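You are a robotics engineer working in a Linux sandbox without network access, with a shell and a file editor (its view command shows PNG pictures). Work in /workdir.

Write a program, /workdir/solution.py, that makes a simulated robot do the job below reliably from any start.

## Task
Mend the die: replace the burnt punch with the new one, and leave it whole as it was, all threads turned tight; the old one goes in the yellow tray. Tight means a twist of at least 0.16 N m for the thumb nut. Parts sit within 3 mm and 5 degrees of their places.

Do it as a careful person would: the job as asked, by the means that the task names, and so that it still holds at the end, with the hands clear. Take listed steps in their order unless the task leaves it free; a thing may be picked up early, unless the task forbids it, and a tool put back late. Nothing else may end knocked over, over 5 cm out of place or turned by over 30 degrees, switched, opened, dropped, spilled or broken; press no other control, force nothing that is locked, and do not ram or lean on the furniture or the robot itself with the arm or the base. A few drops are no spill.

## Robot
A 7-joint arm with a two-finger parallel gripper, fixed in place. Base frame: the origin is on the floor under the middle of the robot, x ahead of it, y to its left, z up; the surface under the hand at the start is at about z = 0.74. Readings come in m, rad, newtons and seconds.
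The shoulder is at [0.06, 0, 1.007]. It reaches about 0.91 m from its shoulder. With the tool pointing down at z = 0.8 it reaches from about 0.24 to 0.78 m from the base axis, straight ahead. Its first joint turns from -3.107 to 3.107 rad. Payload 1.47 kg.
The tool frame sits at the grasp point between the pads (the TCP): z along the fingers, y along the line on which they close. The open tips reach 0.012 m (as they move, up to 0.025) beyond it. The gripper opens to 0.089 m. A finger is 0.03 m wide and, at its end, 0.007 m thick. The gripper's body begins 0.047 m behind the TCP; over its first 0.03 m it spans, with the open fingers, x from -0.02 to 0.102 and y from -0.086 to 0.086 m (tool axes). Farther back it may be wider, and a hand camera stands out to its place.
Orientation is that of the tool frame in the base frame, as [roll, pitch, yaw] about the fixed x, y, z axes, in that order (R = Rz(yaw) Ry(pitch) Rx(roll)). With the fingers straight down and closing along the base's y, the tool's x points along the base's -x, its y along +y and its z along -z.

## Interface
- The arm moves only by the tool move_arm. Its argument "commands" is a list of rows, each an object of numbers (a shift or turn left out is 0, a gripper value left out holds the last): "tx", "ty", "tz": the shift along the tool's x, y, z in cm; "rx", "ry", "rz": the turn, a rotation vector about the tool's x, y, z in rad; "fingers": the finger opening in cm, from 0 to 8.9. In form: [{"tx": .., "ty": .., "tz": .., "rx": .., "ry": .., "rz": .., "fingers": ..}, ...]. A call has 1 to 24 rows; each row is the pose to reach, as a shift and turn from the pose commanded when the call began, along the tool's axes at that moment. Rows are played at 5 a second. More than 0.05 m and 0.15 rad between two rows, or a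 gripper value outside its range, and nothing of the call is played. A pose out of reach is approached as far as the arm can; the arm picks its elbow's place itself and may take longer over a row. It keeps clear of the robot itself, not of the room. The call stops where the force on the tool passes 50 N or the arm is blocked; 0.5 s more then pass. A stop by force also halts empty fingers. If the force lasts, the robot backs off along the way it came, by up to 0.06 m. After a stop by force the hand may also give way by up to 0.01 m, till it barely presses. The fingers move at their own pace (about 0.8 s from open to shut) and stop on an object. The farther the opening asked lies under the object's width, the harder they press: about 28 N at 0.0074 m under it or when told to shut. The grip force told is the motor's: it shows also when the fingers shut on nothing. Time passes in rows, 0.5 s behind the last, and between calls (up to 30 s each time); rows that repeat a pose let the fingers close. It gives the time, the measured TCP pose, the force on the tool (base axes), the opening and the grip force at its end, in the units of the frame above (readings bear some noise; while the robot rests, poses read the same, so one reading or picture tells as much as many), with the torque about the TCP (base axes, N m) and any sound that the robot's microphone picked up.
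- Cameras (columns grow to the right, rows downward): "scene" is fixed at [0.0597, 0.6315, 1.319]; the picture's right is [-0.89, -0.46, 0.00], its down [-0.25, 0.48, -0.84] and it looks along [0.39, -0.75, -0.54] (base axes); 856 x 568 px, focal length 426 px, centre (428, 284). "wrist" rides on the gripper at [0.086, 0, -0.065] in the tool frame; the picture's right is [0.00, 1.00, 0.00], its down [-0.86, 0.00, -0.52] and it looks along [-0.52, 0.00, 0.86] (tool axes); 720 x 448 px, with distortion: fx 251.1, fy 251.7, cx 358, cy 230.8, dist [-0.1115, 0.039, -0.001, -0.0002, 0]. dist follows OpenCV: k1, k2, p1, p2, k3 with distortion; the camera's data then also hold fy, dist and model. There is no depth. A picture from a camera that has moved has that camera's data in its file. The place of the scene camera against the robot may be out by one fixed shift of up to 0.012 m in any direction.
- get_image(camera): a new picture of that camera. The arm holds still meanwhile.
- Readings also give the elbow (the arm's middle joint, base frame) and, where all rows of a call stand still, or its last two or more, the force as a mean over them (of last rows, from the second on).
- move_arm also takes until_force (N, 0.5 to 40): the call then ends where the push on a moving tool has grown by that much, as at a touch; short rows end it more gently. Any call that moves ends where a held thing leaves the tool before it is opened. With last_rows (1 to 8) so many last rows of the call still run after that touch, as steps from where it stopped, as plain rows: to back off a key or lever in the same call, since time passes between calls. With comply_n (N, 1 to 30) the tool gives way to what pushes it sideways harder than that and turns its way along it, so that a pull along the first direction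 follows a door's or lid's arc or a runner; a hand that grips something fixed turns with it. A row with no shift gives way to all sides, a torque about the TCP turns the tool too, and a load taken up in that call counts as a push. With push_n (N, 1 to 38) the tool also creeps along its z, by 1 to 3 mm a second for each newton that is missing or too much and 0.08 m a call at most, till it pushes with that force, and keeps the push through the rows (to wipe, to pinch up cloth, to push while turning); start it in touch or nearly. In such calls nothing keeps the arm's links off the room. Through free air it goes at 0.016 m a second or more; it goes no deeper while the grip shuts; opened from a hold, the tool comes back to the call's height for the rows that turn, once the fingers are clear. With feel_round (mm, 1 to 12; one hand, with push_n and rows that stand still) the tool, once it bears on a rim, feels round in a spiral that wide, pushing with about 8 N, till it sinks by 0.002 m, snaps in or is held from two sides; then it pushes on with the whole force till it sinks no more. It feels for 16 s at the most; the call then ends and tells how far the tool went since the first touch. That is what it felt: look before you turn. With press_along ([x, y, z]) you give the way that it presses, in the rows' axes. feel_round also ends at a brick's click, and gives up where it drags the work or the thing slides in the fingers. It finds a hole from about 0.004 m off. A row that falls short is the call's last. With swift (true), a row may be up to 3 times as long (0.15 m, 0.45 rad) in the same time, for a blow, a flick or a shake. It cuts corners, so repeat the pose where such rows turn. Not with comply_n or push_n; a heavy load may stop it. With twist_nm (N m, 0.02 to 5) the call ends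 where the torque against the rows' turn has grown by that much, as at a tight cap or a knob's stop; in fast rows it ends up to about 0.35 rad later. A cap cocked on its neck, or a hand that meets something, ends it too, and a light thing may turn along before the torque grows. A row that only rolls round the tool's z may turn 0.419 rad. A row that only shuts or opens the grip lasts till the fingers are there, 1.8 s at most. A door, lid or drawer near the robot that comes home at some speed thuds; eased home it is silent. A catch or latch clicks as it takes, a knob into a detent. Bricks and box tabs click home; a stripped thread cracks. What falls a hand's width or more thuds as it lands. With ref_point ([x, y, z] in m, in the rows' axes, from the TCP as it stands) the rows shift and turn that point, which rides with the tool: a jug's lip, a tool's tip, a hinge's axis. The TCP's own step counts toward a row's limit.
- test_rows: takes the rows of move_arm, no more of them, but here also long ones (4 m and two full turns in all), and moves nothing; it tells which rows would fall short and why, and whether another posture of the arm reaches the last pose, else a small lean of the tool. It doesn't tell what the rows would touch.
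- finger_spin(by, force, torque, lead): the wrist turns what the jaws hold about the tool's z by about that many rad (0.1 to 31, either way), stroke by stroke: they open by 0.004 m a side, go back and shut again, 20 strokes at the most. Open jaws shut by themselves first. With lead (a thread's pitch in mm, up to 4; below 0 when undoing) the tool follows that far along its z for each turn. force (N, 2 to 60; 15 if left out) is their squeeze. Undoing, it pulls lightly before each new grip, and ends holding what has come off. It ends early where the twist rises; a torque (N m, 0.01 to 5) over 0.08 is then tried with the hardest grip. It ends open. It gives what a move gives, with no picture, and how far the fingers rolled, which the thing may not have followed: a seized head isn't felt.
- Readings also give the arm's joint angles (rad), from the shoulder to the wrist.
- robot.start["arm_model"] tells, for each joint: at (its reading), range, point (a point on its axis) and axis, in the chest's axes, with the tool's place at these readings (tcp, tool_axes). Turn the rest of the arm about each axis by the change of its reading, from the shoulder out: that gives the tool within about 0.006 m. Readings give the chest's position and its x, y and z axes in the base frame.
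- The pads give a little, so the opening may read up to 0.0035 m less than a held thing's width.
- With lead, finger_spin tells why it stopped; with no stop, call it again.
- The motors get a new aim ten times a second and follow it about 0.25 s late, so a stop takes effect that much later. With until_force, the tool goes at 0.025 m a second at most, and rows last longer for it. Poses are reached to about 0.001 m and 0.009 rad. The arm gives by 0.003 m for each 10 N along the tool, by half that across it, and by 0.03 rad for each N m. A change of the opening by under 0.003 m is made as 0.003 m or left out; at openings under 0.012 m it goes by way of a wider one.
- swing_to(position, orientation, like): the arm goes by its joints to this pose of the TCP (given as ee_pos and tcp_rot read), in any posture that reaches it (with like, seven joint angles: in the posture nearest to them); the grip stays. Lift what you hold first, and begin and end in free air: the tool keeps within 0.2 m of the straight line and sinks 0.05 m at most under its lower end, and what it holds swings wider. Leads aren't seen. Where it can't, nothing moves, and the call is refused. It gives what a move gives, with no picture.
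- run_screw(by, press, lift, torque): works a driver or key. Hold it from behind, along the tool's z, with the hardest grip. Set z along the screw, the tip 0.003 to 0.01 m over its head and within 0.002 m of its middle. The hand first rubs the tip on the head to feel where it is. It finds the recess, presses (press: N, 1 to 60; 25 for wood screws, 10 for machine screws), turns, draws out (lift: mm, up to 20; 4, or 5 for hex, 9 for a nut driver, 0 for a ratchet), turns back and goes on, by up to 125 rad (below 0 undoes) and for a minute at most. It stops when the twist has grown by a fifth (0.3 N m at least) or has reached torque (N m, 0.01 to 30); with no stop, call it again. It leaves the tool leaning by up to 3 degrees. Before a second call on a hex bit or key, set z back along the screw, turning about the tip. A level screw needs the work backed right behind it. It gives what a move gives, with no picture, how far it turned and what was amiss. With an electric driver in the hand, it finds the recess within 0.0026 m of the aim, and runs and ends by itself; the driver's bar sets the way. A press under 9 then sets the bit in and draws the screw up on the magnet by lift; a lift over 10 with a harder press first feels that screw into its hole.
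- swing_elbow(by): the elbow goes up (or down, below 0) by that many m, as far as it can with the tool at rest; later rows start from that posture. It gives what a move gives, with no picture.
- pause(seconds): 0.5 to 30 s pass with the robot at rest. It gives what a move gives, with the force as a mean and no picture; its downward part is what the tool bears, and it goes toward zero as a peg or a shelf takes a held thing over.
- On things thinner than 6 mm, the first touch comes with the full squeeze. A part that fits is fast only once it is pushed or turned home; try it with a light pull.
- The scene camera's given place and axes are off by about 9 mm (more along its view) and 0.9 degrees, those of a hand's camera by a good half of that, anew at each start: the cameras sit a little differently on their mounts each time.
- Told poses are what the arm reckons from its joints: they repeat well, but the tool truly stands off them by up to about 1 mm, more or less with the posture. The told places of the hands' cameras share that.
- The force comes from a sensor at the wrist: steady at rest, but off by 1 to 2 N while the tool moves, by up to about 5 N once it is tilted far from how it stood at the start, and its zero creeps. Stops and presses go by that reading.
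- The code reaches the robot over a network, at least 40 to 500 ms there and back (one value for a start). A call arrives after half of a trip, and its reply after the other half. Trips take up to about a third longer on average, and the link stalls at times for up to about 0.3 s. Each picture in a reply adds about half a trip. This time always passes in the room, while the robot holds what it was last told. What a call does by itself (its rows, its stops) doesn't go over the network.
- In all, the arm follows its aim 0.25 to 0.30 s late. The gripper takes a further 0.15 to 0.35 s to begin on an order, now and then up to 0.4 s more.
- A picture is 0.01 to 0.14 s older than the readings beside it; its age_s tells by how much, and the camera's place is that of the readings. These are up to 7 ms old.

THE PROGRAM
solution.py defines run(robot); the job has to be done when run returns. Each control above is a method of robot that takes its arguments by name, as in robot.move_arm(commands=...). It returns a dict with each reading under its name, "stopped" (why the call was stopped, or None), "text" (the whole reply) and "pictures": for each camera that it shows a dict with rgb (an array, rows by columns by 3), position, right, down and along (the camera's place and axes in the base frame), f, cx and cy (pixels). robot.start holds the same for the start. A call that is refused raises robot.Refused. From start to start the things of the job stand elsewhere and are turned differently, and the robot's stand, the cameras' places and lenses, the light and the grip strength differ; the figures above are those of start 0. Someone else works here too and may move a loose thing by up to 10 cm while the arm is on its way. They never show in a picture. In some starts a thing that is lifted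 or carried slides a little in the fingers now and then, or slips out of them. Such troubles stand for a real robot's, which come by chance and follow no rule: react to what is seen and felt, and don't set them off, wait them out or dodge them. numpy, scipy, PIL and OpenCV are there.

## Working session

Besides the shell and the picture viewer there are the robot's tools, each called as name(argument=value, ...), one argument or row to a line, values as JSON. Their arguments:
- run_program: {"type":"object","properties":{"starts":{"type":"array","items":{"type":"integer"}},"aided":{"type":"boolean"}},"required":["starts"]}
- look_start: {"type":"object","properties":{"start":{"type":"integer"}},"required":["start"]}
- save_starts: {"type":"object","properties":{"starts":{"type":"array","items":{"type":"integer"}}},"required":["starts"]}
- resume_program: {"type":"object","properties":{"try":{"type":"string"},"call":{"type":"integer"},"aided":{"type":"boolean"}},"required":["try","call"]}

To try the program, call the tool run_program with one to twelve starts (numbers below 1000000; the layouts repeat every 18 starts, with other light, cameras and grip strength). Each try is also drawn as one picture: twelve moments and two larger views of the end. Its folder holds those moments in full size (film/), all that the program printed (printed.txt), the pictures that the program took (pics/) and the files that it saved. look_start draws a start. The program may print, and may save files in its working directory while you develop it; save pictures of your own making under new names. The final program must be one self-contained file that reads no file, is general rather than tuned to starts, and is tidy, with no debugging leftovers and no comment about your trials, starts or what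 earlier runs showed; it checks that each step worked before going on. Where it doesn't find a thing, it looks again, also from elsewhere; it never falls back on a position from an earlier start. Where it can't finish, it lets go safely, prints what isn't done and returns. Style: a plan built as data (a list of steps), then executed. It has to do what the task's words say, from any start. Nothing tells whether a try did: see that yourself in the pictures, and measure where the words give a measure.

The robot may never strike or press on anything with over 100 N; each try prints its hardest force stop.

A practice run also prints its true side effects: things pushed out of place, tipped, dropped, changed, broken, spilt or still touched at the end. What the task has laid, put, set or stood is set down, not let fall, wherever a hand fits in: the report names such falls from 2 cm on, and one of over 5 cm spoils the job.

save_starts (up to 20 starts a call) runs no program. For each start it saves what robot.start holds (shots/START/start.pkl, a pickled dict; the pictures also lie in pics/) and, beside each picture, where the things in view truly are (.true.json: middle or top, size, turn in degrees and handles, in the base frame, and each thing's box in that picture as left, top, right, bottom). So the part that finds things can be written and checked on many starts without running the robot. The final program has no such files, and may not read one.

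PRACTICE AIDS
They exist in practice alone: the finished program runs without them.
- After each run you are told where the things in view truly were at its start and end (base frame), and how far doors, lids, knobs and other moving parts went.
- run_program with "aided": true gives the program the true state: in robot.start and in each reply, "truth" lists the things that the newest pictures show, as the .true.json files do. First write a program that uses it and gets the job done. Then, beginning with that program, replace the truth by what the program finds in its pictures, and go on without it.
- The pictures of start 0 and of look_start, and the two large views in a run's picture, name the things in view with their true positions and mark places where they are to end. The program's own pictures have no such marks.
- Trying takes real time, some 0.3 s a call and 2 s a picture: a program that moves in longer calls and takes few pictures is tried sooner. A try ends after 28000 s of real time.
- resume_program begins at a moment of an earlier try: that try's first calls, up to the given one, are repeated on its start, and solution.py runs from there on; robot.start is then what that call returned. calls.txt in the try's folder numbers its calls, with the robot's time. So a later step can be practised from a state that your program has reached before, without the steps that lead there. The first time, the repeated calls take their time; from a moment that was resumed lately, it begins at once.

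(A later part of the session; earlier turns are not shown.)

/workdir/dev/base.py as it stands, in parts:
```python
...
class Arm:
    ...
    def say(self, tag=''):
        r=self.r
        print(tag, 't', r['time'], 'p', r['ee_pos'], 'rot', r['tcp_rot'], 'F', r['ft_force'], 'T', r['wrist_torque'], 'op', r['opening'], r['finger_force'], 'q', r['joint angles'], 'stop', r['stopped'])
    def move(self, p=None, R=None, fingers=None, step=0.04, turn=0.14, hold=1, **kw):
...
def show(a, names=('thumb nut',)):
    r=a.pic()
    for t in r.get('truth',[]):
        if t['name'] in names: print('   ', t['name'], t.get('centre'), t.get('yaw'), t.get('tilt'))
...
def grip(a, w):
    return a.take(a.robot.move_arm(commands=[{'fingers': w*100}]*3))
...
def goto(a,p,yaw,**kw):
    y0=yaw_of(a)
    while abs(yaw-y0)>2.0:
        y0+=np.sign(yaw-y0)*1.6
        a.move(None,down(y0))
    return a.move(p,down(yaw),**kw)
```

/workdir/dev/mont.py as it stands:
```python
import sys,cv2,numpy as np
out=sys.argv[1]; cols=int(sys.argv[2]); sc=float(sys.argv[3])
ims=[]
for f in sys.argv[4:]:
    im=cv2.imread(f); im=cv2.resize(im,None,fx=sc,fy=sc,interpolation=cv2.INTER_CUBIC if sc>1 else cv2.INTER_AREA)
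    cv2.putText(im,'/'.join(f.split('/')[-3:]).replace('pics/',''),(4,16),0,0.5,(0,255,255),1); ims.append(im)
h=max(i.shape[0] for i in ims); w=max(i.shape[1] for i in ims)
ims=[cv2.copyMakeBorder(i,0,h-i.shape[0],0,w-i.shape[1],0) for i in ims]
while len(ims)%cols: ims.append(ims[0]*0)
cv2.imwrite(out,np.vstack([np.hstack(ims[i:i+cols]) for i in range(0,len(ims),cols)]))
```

resume_program(
  try="005_start12",
  call=32,
  aided=true,
)

```text
start 12: the program ran to its end; ended at 432 s after 48 calls; force stops 0; side effects: die nut is still touched; picture: runs/006_start12/film.png
truly, at the start (base frame, m): flange pilot middle [0.61, 0.09, 0.775], turned -90.0 degrees; punch plate middle [0.61, 0.09, 0.832], turned -90.0 degrees; black backing bar middle [0.61, 0.09, 0.862], turned -90.0 degrees; blue top plate middle [0.61, 0.09, 0.874], turned -90.0 degrees; silver punch middle [0.61, 0.136, 0.828], turned -90.0 degrees; new punch middle [0.482, 0.154, 0.769], turned 135.0 degrees; die anvil middle [0.61, 0.136, 0.771], turned -90.0 degrees; die spring middle [0.61, 0.178, 0.797], turned -90.0 degrees; die anvil middle [0.61, 0.044, 0.771], turned -90.0 degrees; die spring middle [0.61, 0.002, 0.797], turned -90.0 degrees; thumb nut middle [0.61, 0.178, 0.891], turned -90.0 degrees; thumb nut middle [0.61, 0.002, 0.891], turned -90.0 degrees; burnt punch middle [0.61, 0.044, 0.828], turned -90.0 degrees; yellow tray top [0.543, 0.329, 0.744], turned -86.0 degrees; yellow tray middle [0.543, 0.329, 0.757], turned -86.0 degrees
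truly, at the end (base frame, m): flange pilot middle [0.61, 0.09, 0.775], turned -90.0 degrees; punch plate middle [0.61, 0.09, 0.832], turned -90.0 degrees; black backing bar middle [0.61, 0.09, 0.862], turned -90.0 degrees; blue top plate middle [0.61, 0.09, 0.874], turned -90.0 degrees; silver punch middle [0.61, 0.136, 0.828], turned -90.0 degrees; new punch middle [0.482, 0.154, 0.769], turned 135.0 degrees; die anvil middle [0.61, 0.136, 0.771], turned -90.0 degrees; die spring middle [0.61, 0.178, 0.797], turned -90.0 degrees; die anvil middle [0.61, 0.044, 0.771], turned -90.0 degrees; die spring middle [0.61, 0.002, 0.797], turned -90.0 degrees; thumb nut middle [0.61, 0.178, 0.931], turned -85.0 degrees; thumb nut middle [0.45, 0.001, 0.749], turned 52.0 degrees; burnt punch middle [0.61, 0.044, 0.828], turned -90.0 degrees; yellow tray top [0.543, 0.329, 0.744], turned -86.0 degrees; yellow tray middle [0.543, 0.329, 0.757], turned -86.0 degrees; leaflet middle [0.885, 0.212, 0.873], turned -84.0 degrees
s on the row's line, as far along as the tool got
open t 401.2 p [0.61, 0.1782, 0.9135] rot [3.14, 0.002, 2.632] F [-0.1, 0.3, 0.6] T [-0.04, -0.01, -0.01] op 0.0405 0.0 q [-0.248, 0.496, 0.686, 1.655, -0.344, 1.114, -2.098] stop None
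back t 405.0 p [0.6096, 0.1782, 0.9137] rot [3.14, 0.002, -2.77] F [-0.3, 0.3, 0.9] T [-0.05, -0.04, -0.01] op 0.0405 0.0 q [0.468, 0.41, -0.183, 1.663, 0.084, 1.075, 3.03] stop None
grip t 406.9 p [0.6099, 0.1782, 0.9138] rot [-3.142, 0.002, -2.766] F [-0.2, 0.1, 0.7] T [-0.01, -0.01, 0.0] op 0.0315 16.6 q [0.466, 0.41, -0.182, 1.663, 0.082, 1.073, 3.026] stop None
undo t 410.7 p [0.6096, 0.1783, 0.9149] rot [3.141, 0.002, 2.637] F [0.2, 0.3, 0.3] T [-0.04, 0.03, -0.05] op 0.0315 16.4 q [-0.241, 0.492, 0.679, 1.651, -0.339, 1.117, -2.107] stop None
    thumb nut [0.61, 0.178, 0.897] -34.0 0
    thumb nut [0.45, 0.001, 0.749] 52.0 0
pull t 412.9 p [0.6096, 0.1783, 0.9149] rot [-3.142, 0.002, 2.635] F [-0.1, 0.0, -0.2] T [-0.01, 0.02, 0.01] op 0.0315 16.2 q [-0.239, 0.492, 0.677, 1.651, -0.339, 1.117, -2.105] stop stopped in row 4: the force on the tool changed by as much as was asked; the commanded pose now lies on the row's line, as far along as the tool got
open t 416.2 p [0.6096, 0.1783, 0.9149] rot [-3.142, 0.002, 2.635] F [0.0, 0.1, 0.5] T [-0.02, 0.01, -0.02] op 0.0405 0.1 q [-0.239, 0.492, 0.677, 1.651, -0.339, 1.117, -2.105] stop None
back t 419.9 p [0.6095, 0.1781, 0.9154] rot [3.14, 0.004, -2.77] F [-0.2, 0.4, 0.7] T [-0.06, -0.02, 0.0] op 0.0405 0.1 q [0.468, 0.408, -0.185, 1.662, 0.086, 1.077, 3.028] stop None
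grip t 422.1 p [0.6093, 0.1781, 0.9156] rot [3.141, 0.004, -2.766] F [0.0, 0.2, 1.1] T [0.0, -0.05, 0.0] op 0.0321 16.8 q [0.469, 0.407, -0.185, 1.665, 0.084, 1.075, 3.026] stop None
undo t 425.8 p [0.6095, 0.1785, 0.9166] rot [-3.141, 0.002, 2.632] F [0.0, 0.2, 0.1] T [-0.01, 0.05, -0.02] op 0.0321 16.2 q [-0.236, 0.489, 0.672, 1.651, -0.333, 1.119, -2.105] stop None
    thumb nut [0.61, 0.178, 0.898] -85.0 0
    thumb nut [0.45, 0.001, 0.749] 52.0 0
pull t 428.6 p [0.6095, 0.1785, 0.9206] rot [3.14, 0.004, 2.632] F [-0.2, 0.1, -0.6] T [-0.02, -0.03, -0.01] op 0.0321 16.6 q [-0.236, 0.483, 0.674, 1.646, -0.328, 1.126, -2.108] stop None
lift t 430.9 p [0.6094, 0.1782, 0.9501] rot [-3.141, 0.002, 2.632] F [-0.2, 0.0, -0.8] T [-0.01, -0.02, -0.01] op 0.0321 16.5 q [-0.237, 0.456, 0.684, 1.595, -0.305, 1.197, -2.124] stop None
    thumb nut [0.61, 0.178, 0.931] -85.0 0
    thumb nut [0.45, 0.001, 0.749] 52.0 0
```

```bash
cd /workdir; cat runs/006_start12/printed.txt | grep -v "0.45, 0.001" | cut -c1-170
```

```text
 t 331.1 p [0.6095, 0.1782, 0.9505] rot [3.138, 0.004, -1.567] F [0.1, 0.2, 0.4] T [-0.04, 0.02, -0.01] op 0.0453 0.0 q [0.269, 0.377, 0.052, 1.597, -0.017, 1.171, 1.892]
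 t 333.2 p [0.6106, 0.1773, 0.908] rot [-3.14, -0.005, -1.567] F [-0.2, 0.5, 0.5] T [-0.08, -0.01, -0.02] op 0.0453 0.0 q [0.274, 0.414, 0.047, 1.669, -0.028, 1.061, 1.89
roll t 334.7 p [0.6102, 0.1775, 0.9079] rot [-3.138, 0.003, -2.777] F [-0.3, 0.2, 0.4] T [-0.05, -0.05, -0.01] op 0.0453 0.1 q [0.433, 0.412, -0.143, 1.674, 0.063, 1.056,
grip t 336.8 p [0.6098, 0.1781, 0.9082] rot [-3.14, 0.003, -2.772] F [-1.8, 2.5, 0.5] T [-0.12, -0.01, -0.04] op 0.0315 18.8 q [0.433, 0.412, -0.14, 1.674, 0.063, 1.056, 
break t 338.2 p [0.6098, 0.1782, 0.9082] rot [-3.14, 0.004, -2.684] F [-1.8, 2.4, 0.6] T [-0.05, 0.0, -0.31] op 0.0315 18.5 q [0.422, 0.412, -0.127, 1.674, 0.058, 1.056, 
break t 339.6 p [0.6098, 0.1782, 0.9082] rot [-3.14, 0.003, -2.581] F [-2.1, 2.3, 0.6] T [-0.06, -0.05, -0.24] op 0.0315 18.3 q [0.41, 0.412, -0.113, 1.674, 0.051, 1.056,
break t 340.9 p [0.6098, 0.1782, 0.9082] rot [-3.14, 0.004, -2.479] F [-1.9, 2.4, 1.1] T [-0.11, -0.02, -0.19] op 0.0315 18.7 q [0.398, 0.41, -0.099, 1.674, 0.045, 1.056,
break t 342.2 p [0.6098, 0.1782, 0.9083] rot [-3.14, 0.003, -2.376] F [-1.8, 1.9, 0.8] T [-0.01, -0.01, -0.11] op 0.0315 18.5 q [0.386, 0.41, -0.086, 1.674, 0.038, 1.056,
    thumb nut [0.61, 0.178, 0.891] -68.0 0
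undo t 346.4 p [0.6101, 0.178, 0.9093] rot [3.138, 0.002, 2.632] F [-1.6, 3.1, 0.6] T [-0.06, 0.01, -0.04] op 0.0315 18.8 q [-0.253, 0.503, 0.691, 1.662, -0.351, 1.101, -
    thumb nut [0.61, 0.178, 0.892] -140.0 0
open t 348.9 p [0.6104, 0.1774, 0.909] rot [3.14, 0.002, 2.632] F [-0.3, 0.5, 0.3] T [-0.07, -0.03, -0.01] op 0.0399 0.1 q [-0.253, 0.503, 0.691, 1.66, -0.351, 1.103, -2.
back t 352.6 p [0.6104, 0.1771, 0.9087] rot [-3.142, 0.001, -2.773] F [0.0, 0.0, 0.5] T [-0.02, 0.02, -0.02] op 0.0399 0.0 q [0.431, 0.414, -0.141, 1.669, 0.065, 1.063, 3
grip t 354.6 p [0.6097, 0.1783, 0.909] rot [3.14, 0.002, -2.766] F [-1.9, 2.3, 0.5] T [-0.04, -0.02, 0.01] op 0.0312 18.2 q [0.429, 0.414, -0.138, 1.669, 0.066, 1.063, 3.
undo t 358.3 p [0.61, 0.1782, 0.9098] rot [3.14, 0.0, 2.634] F [-1.0, 2.5, 0.4] T [0.18, -0.05, -0.04] op 0.0312 18.0 q [-0.253, 0.504, 0.693, 1.656, -0.351, 1.108, -2.09
    thumb nut [0.61, 0.178, 0.893] 168.0 0
open t 361.1 p [0.6104, 0.1777, 0.9097] rot [3.14, 0.003, 2.63] F [-0.2, 0.2, 0.6] T [-0.02, -0.01, -0.01] op 0.0405 0.1 q [-0.251, 0.503, 0.691, 1.658, -0.354, 1.105, -2
back t 364.8 p [0.6109, 0.1774, 0.9104] rot [-3.14, 0.002, -2.775] F [-0.4, 0.2, 0.8] T [-0.02, -0.06, -0.01] op 0.0405 0.2 q [0.429, 0.414, -0.138, 1.663, 0.061, 1.066, 
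grip t 367.2 p [0.61, 0.1786, 0.9102] rot [-3.14, 0.002, -2.768] F [-1.8, 2.2, 0.9] T [0.12, 0.07, -0.03] op 0.0321 16.5 q [0.429, 0.412, -0.136, 1.667, 0.061, 1.066, 3.0
undo t 371.0 p [0.6103, 0.178, 0.9116] rot [3.14, 0.002, 2.629] F [-0.1, 1.7, 0.6] T [-0.04, -0.02, -0.02] op 0.0321 16.9 q [-0.257, 0.503, 0.696, 1.656, -0.353, 1.11, -2
    thumb nut [0.61, 0.178, 0.894] 117.0 0
open t 373.6 p [0.6103, 0.1776, 0.9115] rot [3.14, 0.002, 2.629] F [-0.2, 0.4, 0.5] T [-0.04, -0.03, -0.01] op 0.0405 0.1 q [-0.257, 0.503, 0.696, 1.656, -0.353, 1.11, -2
back t 377.3 p [0.6103, 0.1767, 0.9108] rot [-3.14, -0.002, -2.775] F [0.3, 0.5, 0.8] T [-0.08, 0.04, 0.0] op 0.0405 0.2 q [0.422, 0.414, -0.133, 1.663, 0.058, 1.07, 3.04
grip t 379.5 p [0.6098, 0.1784, 0.911] rot [-3.136, 0.0, -2.768] F [-1.6, 2.1, 0.6] T [0.06, 0.07, -0.02] op 0.0315 18.1 q [0.426, 0.412, -0.133, 1.665, 0.054, 1.07, 3.04
undo t 383.2 p [0.6098, 0.1783, 0.9121] rot [-3.142, 0.003, 2.634] F [-1.7, 2.9, 1.1] T [0.08, 0.07, -0.04] op 0.0315 18.3 q [-0.251, 0.499, 0.691, 1.656, -0.351, 1.11, -
    thumb nut [0.61, 0.178, 0.895] 67.0 0
open t 385.8 p [0.6107, 0.1777, 0.9122] rot [-3.141, 0.004, 2.628] F [0.0, 0.3, 0.5] T [-0.04, 0.0, -0.02] op 0.0399 0.1 q [-0.248, 0.501, 0.689, 1.651, -0.351, 1.114, -2
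back t 389.5 p [0.6099, 0.1777, 0.9126] rot [-3.138, 0.002, -2.772] F [-0.3, 0.5, 0.7] T [-0.09, -0.04, 0.0] op 0.0399 0.0 q [0.429, 0.408, -0.138, 1.665, 0.058, 1.07, 3.
grip t 391.6 p [0.6098, 0.1781, 0.9125] rot [-3.14, 0.002, -2.766] F [-1.9, 2.2, 0.5] T [-0.05, -0.04, -0.04] op 0.0309 16.5 q [0.428, 0.41, -0.136, 1.663, 0.059, 1.072, 
undo t 395.4 p [0.61, 0.1782, 0.9135] rot [3.141, 0.002, 2.632] F [-2.0, 2.2, 1.0] T [0.15, 0.03, -0.04] op 0.0309 17.1 q [-0.248, 0.497, 0.688, 1.653, -0.346, 1.114, -2.
    thumb nut [0.61, 0.178, 0.896] 16.0 0
pull t 398.0 p [0.61, 0.1782, 0.9135] rot [3.14, 0.002, 2.634] F [-0.8, 1.5, 0.3] T [-0.04, -0.04, 0.01] op 0.0309 16.4 q [-0.248, 0.496, 0.688, 1.655, -0.344, 1.114, -2.
open t 401.2 p [0.61, 0.1782, 0.9135] rot [3.14, 0.002, 2.632] F [-0.1, 0.3, 0.6] T [-0.04, -0.01, -0.01] op 0.0405 0.0 q [-0.248, 0.496, 0.686, 1.655, -0.344, 1.114, -2.
back t 405.0 p [0.6096, 0.1782, 0.9137] rot [3.14, 0.002, -2.77] F [-0.3, 0.3, 0.9] T [-0.05, -0.04, -0.01] op 0.0405 0.0 q [0.468, 0.41, -0.183, 1.663, 0.084, 1.075, 3.0
grip t 406.9 p [0.6099, 0.1782, 0.9138] rot [-3.142, 0.002, -2.766] F [-0.2, 0.1, 0.7] T [-0.01, -0.01, 0.0] op 0.0315 16.6 q [0.466, 0.41, -0.182, 1.663, 0.082, 1.073, 3
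undo t 410.7 p [0.6096, 0.1783, 0.9149] rot [3.141, 0.002, 2.637] F [0.2, 0.3, 0.3] T [-0.04, 0.03, -0.05] op 0.0315 16.4 q [-0.241, 0.492, 0.679, 1.651, -0.339, 1.117, -
    thumb nut [0.61, 0.178, 0.897] -34.0 0
pull t 412.9 p [0.6096, 0.1783, 0.9149] rot [-3.142, 0.002, 2.635] F [-0.1, 0.0, -0.2] T [-0.01, 0.02, 0.01] op 0.0315 16.2 q [-0.239, 0.492, 0.677, 1.651, -0.339, 1.117,
open t 416.2 p [0.6096, 0.1783, 0.9149] rot [-3.142, 0.002, 2.635] F [0.0, 0.1, 0.5] T [-0.02, 0.01, -0.02] op 0.0405 0.1 q [-0.239, 0.492, 0.677, 1.651, -0.339, 1.117, -
back t 419.9 p [0.6095, 0.1781, 0.9154] rot [3.14, 0.004, -2.77] F [-0.2, 0.4, 0.7] T [-0.06, -0.02, 0.0] op 0.0405 0.1 q [0.468, 0.408, -0.185, 1.662, 0.086, 1.077, 3.02
grip t 422.1 p [0.6093, 0.1781, 0.9156] rot [3.141, 0.004, -2.766] F [0.0, 0.2, 1.1] T [0.0, -0.05, 0.0] op 0.0321 16.8 q [0.469, 0.407, -0.185, 1.665, 0.084, 1.075, 3.02
undo t 425.8 p [0.6095, 0.1785, 0.9166] rot [-3.141, 0.002, 2.632] F [0.0, 0.2, 0.1] T [-0.01, 0.05, -0.02] op 0.0321 16.2 q [-0.236, 0.489, 0.672, 1.651, -0.333, 1.119, 
    thumb nut [0.61, 0.178, 0.898] -85.0 0
pull t 428.6 p [0.6095, 0.1785, 0.9206] rot [3.14, 0.004, 2.632] F [-0.2, 0.1, -0.6] T [-0.02, -0.03, -0.01] op 0.0321 16.6 q [-0.236, 0.483, 0.674, 1.646, -0.328, 1.126,
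lift t 430.9 p [0.6094, 0.1782, 0.9501] rot [-3.141, 0.002, 2.632] F [-0.2, 0.0, -0.8] T [-0.01, -0.02, -0.01] op 0.0321 16.5 q [-0.237, 0.456, 0.684, 1.595, -0.305, 1.19
    thumb nut [0.61, 0.178, 0.931] -85.0 0
```

```bash
cd /workdir; cat dev/base.py > solution.py; cat >> solution.py <<'EOF'
N=('blue top plate','black backing bar','burnt punch','new punch','punch plate')
def run(robot):
    a = Arm(robot)
    goto(a,[0.45,0.06,0.96], -np.pi/2); 
    a.move([0.45,0.06,0.78]); a.move([0.45,0.06,0.75], step=0.002, until_force=3); a.say('touch')
    grip(a,0.045); a.move([0.45,0.06,0.96]); show(a)
    goto(a,[0.61,0.09,0.96], -np.pi/2, fingers=0.07); show(a,N)
    a.move([0.61,0.09,0.891],step=0.02); a.say(); show(a,N)
    grip(a,0.04); a.say('grip plate'); show(a,N)
    a.move([0.61,0.09,0.93],step=0.005, until_force=20); a.say('lift'); show(a,N)
    a.move([0.61,0.09,0.97]); a.say('lift'); show(a,N)
    a.move([0.37,0.12,0.97]); a.say(); show(a,N)
    a.move([0.37,0.12,0.78]); a.move([0.37,0.12,0.75], step=0.002, until_force=4); a.say('touch'); show(a,N)
    grip(a,0.07); a.move([0.37,0.12,0.85]); show(a,N); a.move([0.37,0.12,0.96]); show(a,N)
    a.move([0.61,0.09,0.96], fingers=0.055); show(a,N)
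    a.move([0.61,0.09,0.883],step=0.02); a.say(); show(a,N)
    grip(a,0.025); a.say('grip bar'); show(a,N)
    a.move([0.61,0.09,0.93],step=0.005, until_force=20); a.say('lift'); show(a,N)
    a.move([0.61,0.09,0.97]); a.say('lift'); show(a,N)
    a.move([0.37,0.36,0.97]); a.say(); show(a,N)
    a.move([0.37,0.36,0.78]); a.move([0.37,0.36,0.75], step=0.002, until_force=4); a.say('touch'); show(a,N)
    grip(a,0.055); a.move([0.37,0.36,0.85]); show(a,N); a.move([0.37,0.36,0.96]); show(a,N)
    a.move([0.61,0.12,0.96], fingers=0.04); show(a,N)
    a.move([0.61,0.044,0.93]); show(a,N)
    a.move([0.61,0.044,0.867],step=0.02); a.say(); show(a,N)
    grip(a,0.016); a.say('grip punch'); show(a,N)
    a.move([0.61,0.044,0.93],step=0.005, until_force=20); a.say('lift'); show(a,N)
    a.move([0.61,0.10,0.95]); show(a,N)
EOF
```

```text
(no output)
```

resume_program(
  try="006_start12",
  call=80,
  aided=true,
)

```text
start 12: the program ran to its end; ended at 529 s after 60 calls; force stops 0; side effects: worn punch is still touched; picture: runs/007_start12/film.png
truly, at the start (base frame, m): flange pilot middle [0.61, 0.09, 0.775], turned -90.0 degrees; punch plate middle [0.61, 0.09, 0.832], turned -90.0 degrees; black backing bar middle [0.61, 0.09, 0.862], turned -90.0 degrees; blue top plate middle [0.61, 0.09, 0.874], turned -90.0 degrees; silver punch middle [0.61, 0.136, 0.828], turned -90.0 degrees; new punch middle [0.482, 0.154, 0.769], turned 135.0 degrees; die anvil middle [0.61, 0.136, 0.771], turned -90.0 degrees; die spring middle [0.61, 0.178, 0.797], turned -90.0 degrees; die anvil middle [0.61, 0.044, 0.771], turned -90.0 degrees; die spring middle [0.61, 0.002, 0.797], turned -90.0 degrees; thumb nut middle [0.61, 0.178, 0.891], turned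 -90.0 degrees; thumb nut middle [0.61, 0.002, 0.891], turned -90.0 degrees; burnt punch middle [0.61, 0.044, 0.828], turned -90.0 degrees; yellow tray top [0.543, 0.329, 0.744], turned -86.0 degrees; yellow tray middle [0.543, 0.329, 0.757], turned -86.0 degrees
truly, at the end (base frame, m): flange pilot middle [0.61, 0.09, 0.775], turned -90.0 degrees; punch plate middle [0.61, 0.09, 0.832], turned -90.0 degrees; black backing bar middle [0.37, 0.361, 0.745], turned -90.0 degrees; blue top plate middle [0.371, 0.12, 0.747], turned -90.0 degrees; silver punch middle [0.61, 0.136, 0.828], turned -90.0 degrees; new punch middle [0.482, 0.154, 0.769], turned 135.0 degrees; die anvil middle [0.61, 0.136, 0.771], turned -90.0 degrees; die spring middle [0.61, 0.178, 0.797], turned -90.0 degrees; die anvil middle [0.61, 0.044, 0.771], turned -90.0 degrees; die spring middle [0.61, 0.002, 0.797], turned -90.0 degrees; thumb nut middle [0.45, 0.06, 0.749], turned 34.0 degrees; thumb nut middle [0.45, 0.001, 0.749], turned 52.0 degrees; burnt punch middle [0.61, 0.099, 0.911], turned -90.0 degrees; yellow tray top [0.543, 0.329, 0.744], turned -86.0 degrees; yellow tray middle [0.543, 0.329, 0.757], turned -86.0 degrees; leaflet middle [0.885, 0.212, 0.873], turned -84.0 degrees
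0 0
    new punch [0.482, 0.154, 0.769] 135.0 0
    burnt punch [0.61, 0.044, 0.828] -90.0 0
    punch plate [0.61, 0.09, 0.832] -90.0 0
    black backing bar [0.37, 0.361, 0.745] -90.0 0
    blue top plate [0.371, 0.12, 0.747] -90.0 0
    new punch [0.482, 0.154, 0.769] 135.0 0
    burnt punch [0.61, 0.044, 0.828] -90.0 0
    punch plate [0.61, 0.09, 0.832] -90.0 0
    black backing bar [0.37, 0.361, 0.745] -90.0 0
    blue top plate [0.371, 0.12, 0.747] -90.0 0
    new punch [0.482, 0.154, 0.769] 135.0 0
    burnt punch [0.61, 0.044, 0.828] -90.0 0
    punch plate [0.61, 0.09, 0.832] -90.0 0
    black backing bar [0.37, 0.361, 0.745] -90.0 0
    blue top plate [0.371, 0.12, 0.747] -90.0 0
    new punch [0.482, 0.154, 0.769] 135.0 0
    burnt punch [0.61, 0.044, 0.828] -90.0 0
    punch plate [0.61, 0.09, 0.832] -90.0 0
    black backing bar [0.37, 0.361, 0.745] -90.0 0
    blue top plate [0.371, 0.12, 0.747] -90.0 0
    new punch [0.482, 0.154, 0.769] 135.0 0
    burnt punch [0.61, 0.044, 0.828] -90.0 0
 t 518.8 p [0.6097, 0.0446, 0.8665] rot [-3.142, 0.0, -1.571] F [-0.1, 0.2, 0.6] T [-0.03, 0.0, 0.0] op 0.0396 0.1 q [0.03, 0.377, 0.056, 1.847, -0.026, 0.918, 1.67] stop None
    punch plate [0.61, 0.09, 0.832] -90.0 0
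    black backing bar [0.37, 0.361, 0.745] -90.0 0
    blue top plate [0.371, 0.12, 0.747] -90.0 0
    new punch [0.482, 0.154, 0.769] 135.0 0
    burnt punch [0.61, 0.044, 0.828] -90.0 0
grip punch t 521.9 p [0.6097, 0.0446, 0.8667] rot [-3.142, 0.0, -1.571] F [-0.3, 0.1, 0.8] T [-0.02, -0.04, -0.01] op 0.0219 21.8 q [0.03, 0.377, 0.056, 1.848, -0.026, 0.918, 1.669] stop None
    punch plate [0.61, 0.09, 0.832] -90.0 0
    black backing bar [0.37, 0.361, 0.745] -90.0 0
    blue top plate [0.371, 0.12, 0.747] -90.0 0
    new punch [0.482, 0.154, 0.769] 135.0 0
    burnt punch [0.61, 0.044, 0.828] -90.0 0
lift t 526.2 p [0.6105, 0.0442, 0.9302] rot [-3.142, 0.0, -1.571] F [0.0, 0.2, -0.4] T [-0.03, 0.0, 0.0] op 0.0219 21.2 q [0.033, 0.305, 0.054, 1.759, -0.017, 1.079, 1.663] stop None
    punch plate [0.61, 0.09, 0.832] -90.0 0
    black backing bar [0.37, 0.361, 0.745] -90.0 0
    blue top plate [0.371, 0.12, 0.747] -90.0 0
    new punch [0.482, 0.154, 0.769] 135.0 0
    burnt punch [0.61, 0.044, 0.891] -90.0 0
    punch plate [0.61, 0.09, 0.832] -90.0 0
    black backing bar [0.37, 0.361, 0.745] -90.0 0
    blue top plate [0.371, 0.12, 0.747] -90.0 0
    new punch [0.482, 0.154, 0.769] 135.0 0
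    burnt punch [0.61, 0.099, 0.911] -90.0 0
```

```bash
cd /workdir; cat runs/007_start12/printed.txt | grep -v "new punch" | cut -c1-150; ls runs/007_start12/pics/*.png | wc -l
```

```text
touch t 446.0 p [0.4501, 0.0596, 0.7675] rot [-3.14, 0.0, -1.571] F [-0.4, 0.2, 1.1] T [-0.03, -0.01, -0.01] op 0.0321 16.5 q [0.072, 0.161, 0.077, 2.
    thumb nut [0.45, 0.06, 0.749] 34.0 0
    thumb nut [0.45, 0.001, 0.749] 52.0 0
    punch plate [0.61, 0.09, 0.832] -90.0 0
    black backing bar [0.61, 0.09, 0.862] -90.0 0
    blue top plate [0.61, 0.09, 0.874] -90.0 0
    burnt punch [0.61, 0.044, 0.828] -90.0 0
 t 455.6 p [0.61, 0.0903, 0.8905] rot [-3.142, -0.002, -1.571] F [-0.2, 0.6, 0.6] T [-0.08, -0.02, 0.0] op 0.0705 0.1 q [0.089, 0.363, 0.086, 1.794, -
    punch plate [0.61, 0.09, 0.832] -90.0 0
    black backing bar [0.61, 0.09, 0.862] -90.0 0
    blue top plate [0.61, 0.09, 0.874] -90.0 0
    burnt punch [0.61, 0.044, 0.828] -90.0 0
grip plate t 458.8 p [0.6099, 0.0903, 0.8908] rot [-3.142, 0.0, -1.571] F [-0.1, 0.3, 0.6] T [-0.05, 0.0, 0.0] op 0.048 27.4 q [0.087, 0.363, 0.086, 1
    punch plate [0.61, 0.09, 0.832] -90.0 0
    black backing bar [0.61, 0.09, 0.862] -90.0 0
    blue top plate [0.61, 0.09, 0.874] -90.0 0
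    burnt punch [0.61, 0.044, 0.828] -90.0 0
lift t 462.1 p [0.6094, 0.0899, 0.9304] rot [-3.142, 0.0, -1.571] F [0.0, -0.1, -3.1] T [0.01, 0.01, 0.0] op 0.048 27.4 q [0.089, 0.319, 0.084, 1.738,
    punch plate [0.61, 0.09, 0.832] -90.0 0
    black backing bar [0.61, 0.09, 0.862] -90.0 0
    blue top plate [0.61, 0.09, 0.913] -90.0 0
    burnt punch [0.61, 0.044, 0.828] -90.0 0
lift t 464.1 p [0.6101, 0.09, 0.9696] rot [-3.142, 0.0, -1.571] F [0.2, 0.3, -2.9] T [-0.06, 0.02, -0.01] op 0.048 27.8 q [0.091, 0.295, 0.082, 1.66, 
    punch plate [0.61, 0.09, 0.832] -90.0 0
    black backing bar [0.61, 0.09, 0.862] -90.0 0
    blue top plate [0.611, 0.09, 0.953] -90.0 0
    burnt punch [0.61, 0.044, 0.828] -90.0 0
 t 467.3 p [0.3704, 0.1202, 0.9691] rot [-3.142, -0.002, -1.571] F [0.0, 0.2, -2.9] T [-0.03, 0.0, 0.01] op 0.048 27.7 q [0.182, -0.476, 0.168, 2.48, 
    punch plate [0.61, 0.09, 0.832] -90.0 0
    black backing bar [0.61, 0.09, 0.862] -90.0 0
    blue top plate [0.371, 0.12, 0.952] -90.0 0
    burnt punch [0.61, 0.044, 0.828] -90.0 0
touch t 473.0 p [0.3707, 0.1199, 0.764] rot [-3.142, -0.002, -1.571] F [-0.1, 0.1, -2.7] T [-0.03, -0.01, 0.0] op 0.048 27.9 q [0.136, 0.016, 0.23, 2.
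    punch plate [0.61, 0.09, 0.832] -90.0 0
    black backing bar [0.61, 0.09, 0.862] -90.0 0
    blue top plate [0.371, 0.12, 0.747] -90.0 0
    burnt punch [0.61, 0.044, 0.828] -90.0 0
    punch plate [0.61, 0.09, 0.832] -90.0 0
    black backing bar [0.61, 0.09, 0.862] -90.0 0
    blue top plate [0.371, 0.12, 0.747] -90.0 0
    burnt punch [0.61, 0.044, 0.828] -90.0 0
    punch plate [0.61, 0.09, 0.832] -90.0 0
    black backing bar [0.61, 0.09, 0.862] -90.0 0
    blue top plate [0.371, 0.12, 0.747] -90.0 0
    burnt punch [0.61, 0.044, 0.828] -90.0 0
    punch plate [0.61, 0.09, 0.832] -90.0 0
    black backing bar [0.61, 0.09, 0.862] -90.0 0
    blue top plate [0.371, 0.12, 0.747] -90.0 0
    burnt punch [0.61, 0.044, 0.828] -90.0 0
 t 485.5 p [0.6104, 0.0906, 0.8831] rot [-3.141, -0.002, -1.571] F [0.3, 0.2, 0.7] T [-0.04, 0.05, -0.01] op 0.0543 0.0 q [0.059, 0.377, 0.117, 1.799,
    punch plate [0.61, 0.09, 0.832] -90.0 0
    black backing bar [0.61, 0.09, 0.862] -90.0 0
    blue top plate [0.371, 0.12, 0.747] -90.0 0
    burnt punch [0.61, 0.044, 0.828] -90.0 0
grip bar t 488.7 p [0.6103, 0.0906, 0.8836] rot [-3.141, -0.002, -1.571] F [0.0, 0.1, 0.7] T [0.0, 0.03, -0.01] op 0.0321 28.0 q [0.059, 0.375, 0.117,
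    punch plate [0.61, 0.09, 0.832] -90.0 0
    black backing bar [0.61, 0.09, 0.862] -90.0 0
    blue top plate [0.371, 0.12, 0.747] -90.0 0
    burnt punch [0.61, 0.044, 0.828] -90.0 0
lift t 492.4 p [0.6103, 0.0899, 0.9309] rot [-3.141, -0.002, -1.571] F [-0.2, 0.4, -4.3] T [-0.07, -0.03, 0.0] op 0.0321 27.3 q [0.061, 0.323, 0.117, 
    punch plate [0.61, 0.09, 0.832] -90.0 0
    black backing bar [0.61, 0.09, 0.909] -90.0 0
    blue top plate [0.371, 0.12, 0.747] -90.0 0
    burnt punch [0.61, 0.044, 0.828] -90.0 0
lift t 494.4 p [0.6102, 0.0903, 0.9701] rot [-3.14, -0.002, -1.571] F [0.0, 0.4, -4.1] T [-0.06, 0.0, -0.01] op 0.0321 27.3 q [0.063, 0.293, 0.115, 1.
    punch plate [0.61, 0.09, 0.832] -90.0 0
    black backing bar [0.61, 0.09, 0.947] -90.0 0
    blue top plate [0.371, 0.12, 0.747] -90.0 0
    burnt punch [0.61, 0.044, 0.828] -90.0 0
 t 498.1 p [0.3702, 0.3598, 0.9699] rot [-3.142, -0.002, -1.571] F [0.2, 0.5, -4.0] T [-0.08, 0.03, 0.01] op 0.0321 28.1 q [0.435, 0.021, 0.428, 2.012
    punch plate [0.61, 0.09, 0.832] -90.0 0
    black backing bar [0.37, 0.359, 0.948] -90.0 0
    blue top plate [0.371, 0.12, 0.747] -90.0 0
    burnt punch [0.61, 0.044, 0.828] -90.0 0
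touch t 503.6 p [0.3695, 0.3607, 0.7668] rot [-3.142, -0.002, -1.571] F [-0.6, 0.0, -1.9] T [0.16, -0.04, 0.04] op 0.0321 27.9 q [0.51, 0.382, 0.346, 
    punch plate [0.61, 0.09, 0.832] -90.0 0
    black backing bar [0.37, 0.361, 0.745] -90.0 0
    blue top plate [0.371, 0.12, 0.747] -90.0 0
    burnt punch [0.61, 0.044, 0.828] -90.0 0
    punch plate [0.61, 0.09, 0.832] -90.0 0
    black backing bar [0.37, 0.361, 0.745] -90.0 0
    blue top plate [0.371, 0.12, 0.747] -90.0 0
    burnt punch [0.61, 0.044, 0.828] -90.0 0
    punch plate [0.61, 0.09, 0.832] -90.0 0
    black backing bar [0.37, 0.361, 0.745] -90.0 0
    blue top plate [0.371, 0.12, 0.747] -90.0 0
    burnt punch [0.61, 0.044, 0.828] -90.0 0
    punch plate [0.61, 0.09, 0.832] -90.0 0
    black backing bar [0.37, 0.361, 0.745] -90.0 0
    blue top plate [0.371, 0.12, 0.747] -90.0 0
    burnt punch [0.61, 0.044, 0.828] -90.0 0
    punch plate [0.61, 0.09, 0.832] -90.0 0
    black backing bar [0.37, 0.361, 0.745] -90.0 0
    blue top plate [0.371, 0.12, 0.747] -90.0 0
    burnt punch [0.61, 0.044, 0.828] -90.0 0
 t 518.8 p [0.6097, 0.0446, 0.8665] rot [-3.142, 0.0, -1.571] F [-0.1, 0.2, 0.6] T [-0.03, 0.0, 0.0] op 0.0396 0.1 q [0.03, 0.377, 0.056, 1.847, -0.02
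    punch plate [0.61, 0.09, 0.832] -90.0 0
    black backing bar [0.37, 0.361, 0.745] -90.0 0
    blue top plate [0.371, 0.12, 0.747] -90.0 0
    burnt punch [0.61, 0.044, 0.828] -90.0 0
grip punch t 521.9 p [0.6097, 0.0446, 0.8667] rot [-3.142, 0.0, -1.571] F [-0.3, 0.1, 0.8] T [-0.02, -0.04, -0.01] op 0.0219 21.8 q [0.03, 0.377, 0.05
    punch plate [0.61, 0.09, 0.832] -90.0 0
    black backing bar [0.37, 0.361, 0.745] -90.0 0
    blue top plate [0.371, 0.12, 0.747] -90.0 0
    burnt punch [0.61, 0.044, 0.828] -90.0 0
lift t 526.2 p [0.6105, 0.0442, 0.9302] rot [-3.142, 0.0, -1.571] F [0.0, 0.2, -0.4] T [-0.03, 0.0, 0.0] op 0.0219 21.2 q [0.033, 0.305, 0.054, 1.759,
    punch plate [0.61, 0.09, 0.832] -90.0 0
    black backing bar [0.37, 0.361, 0.745] -90.0 0
    blue top plate [0.371, 0.12, 0.747] -90.0 0
    burnt punch [0.61, 0.044, 0.891] -90.0 0
    punch plate [0.61, 0.09, 0.832] -90.0 0
    black backing bar [0.37, 0.361, 0.745] -90.0 0
    blue top plate [0.371, 0.12, 0.747] -90.0 0
    burnt punch [0.61, 0.099, 0.911] -90.0 0
26
```

```bash
cd /workdir; L=($(ls runs/007_start12/pics/*wrist.png)); echo ${#L[@]}; python3 dev/mont.py v/a.png 3 0.9 ${L[@]:2:12}; python3 dev/mont.py v/b.png 3 0.9 ${L[@]:14:12}
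```

```text
26
```

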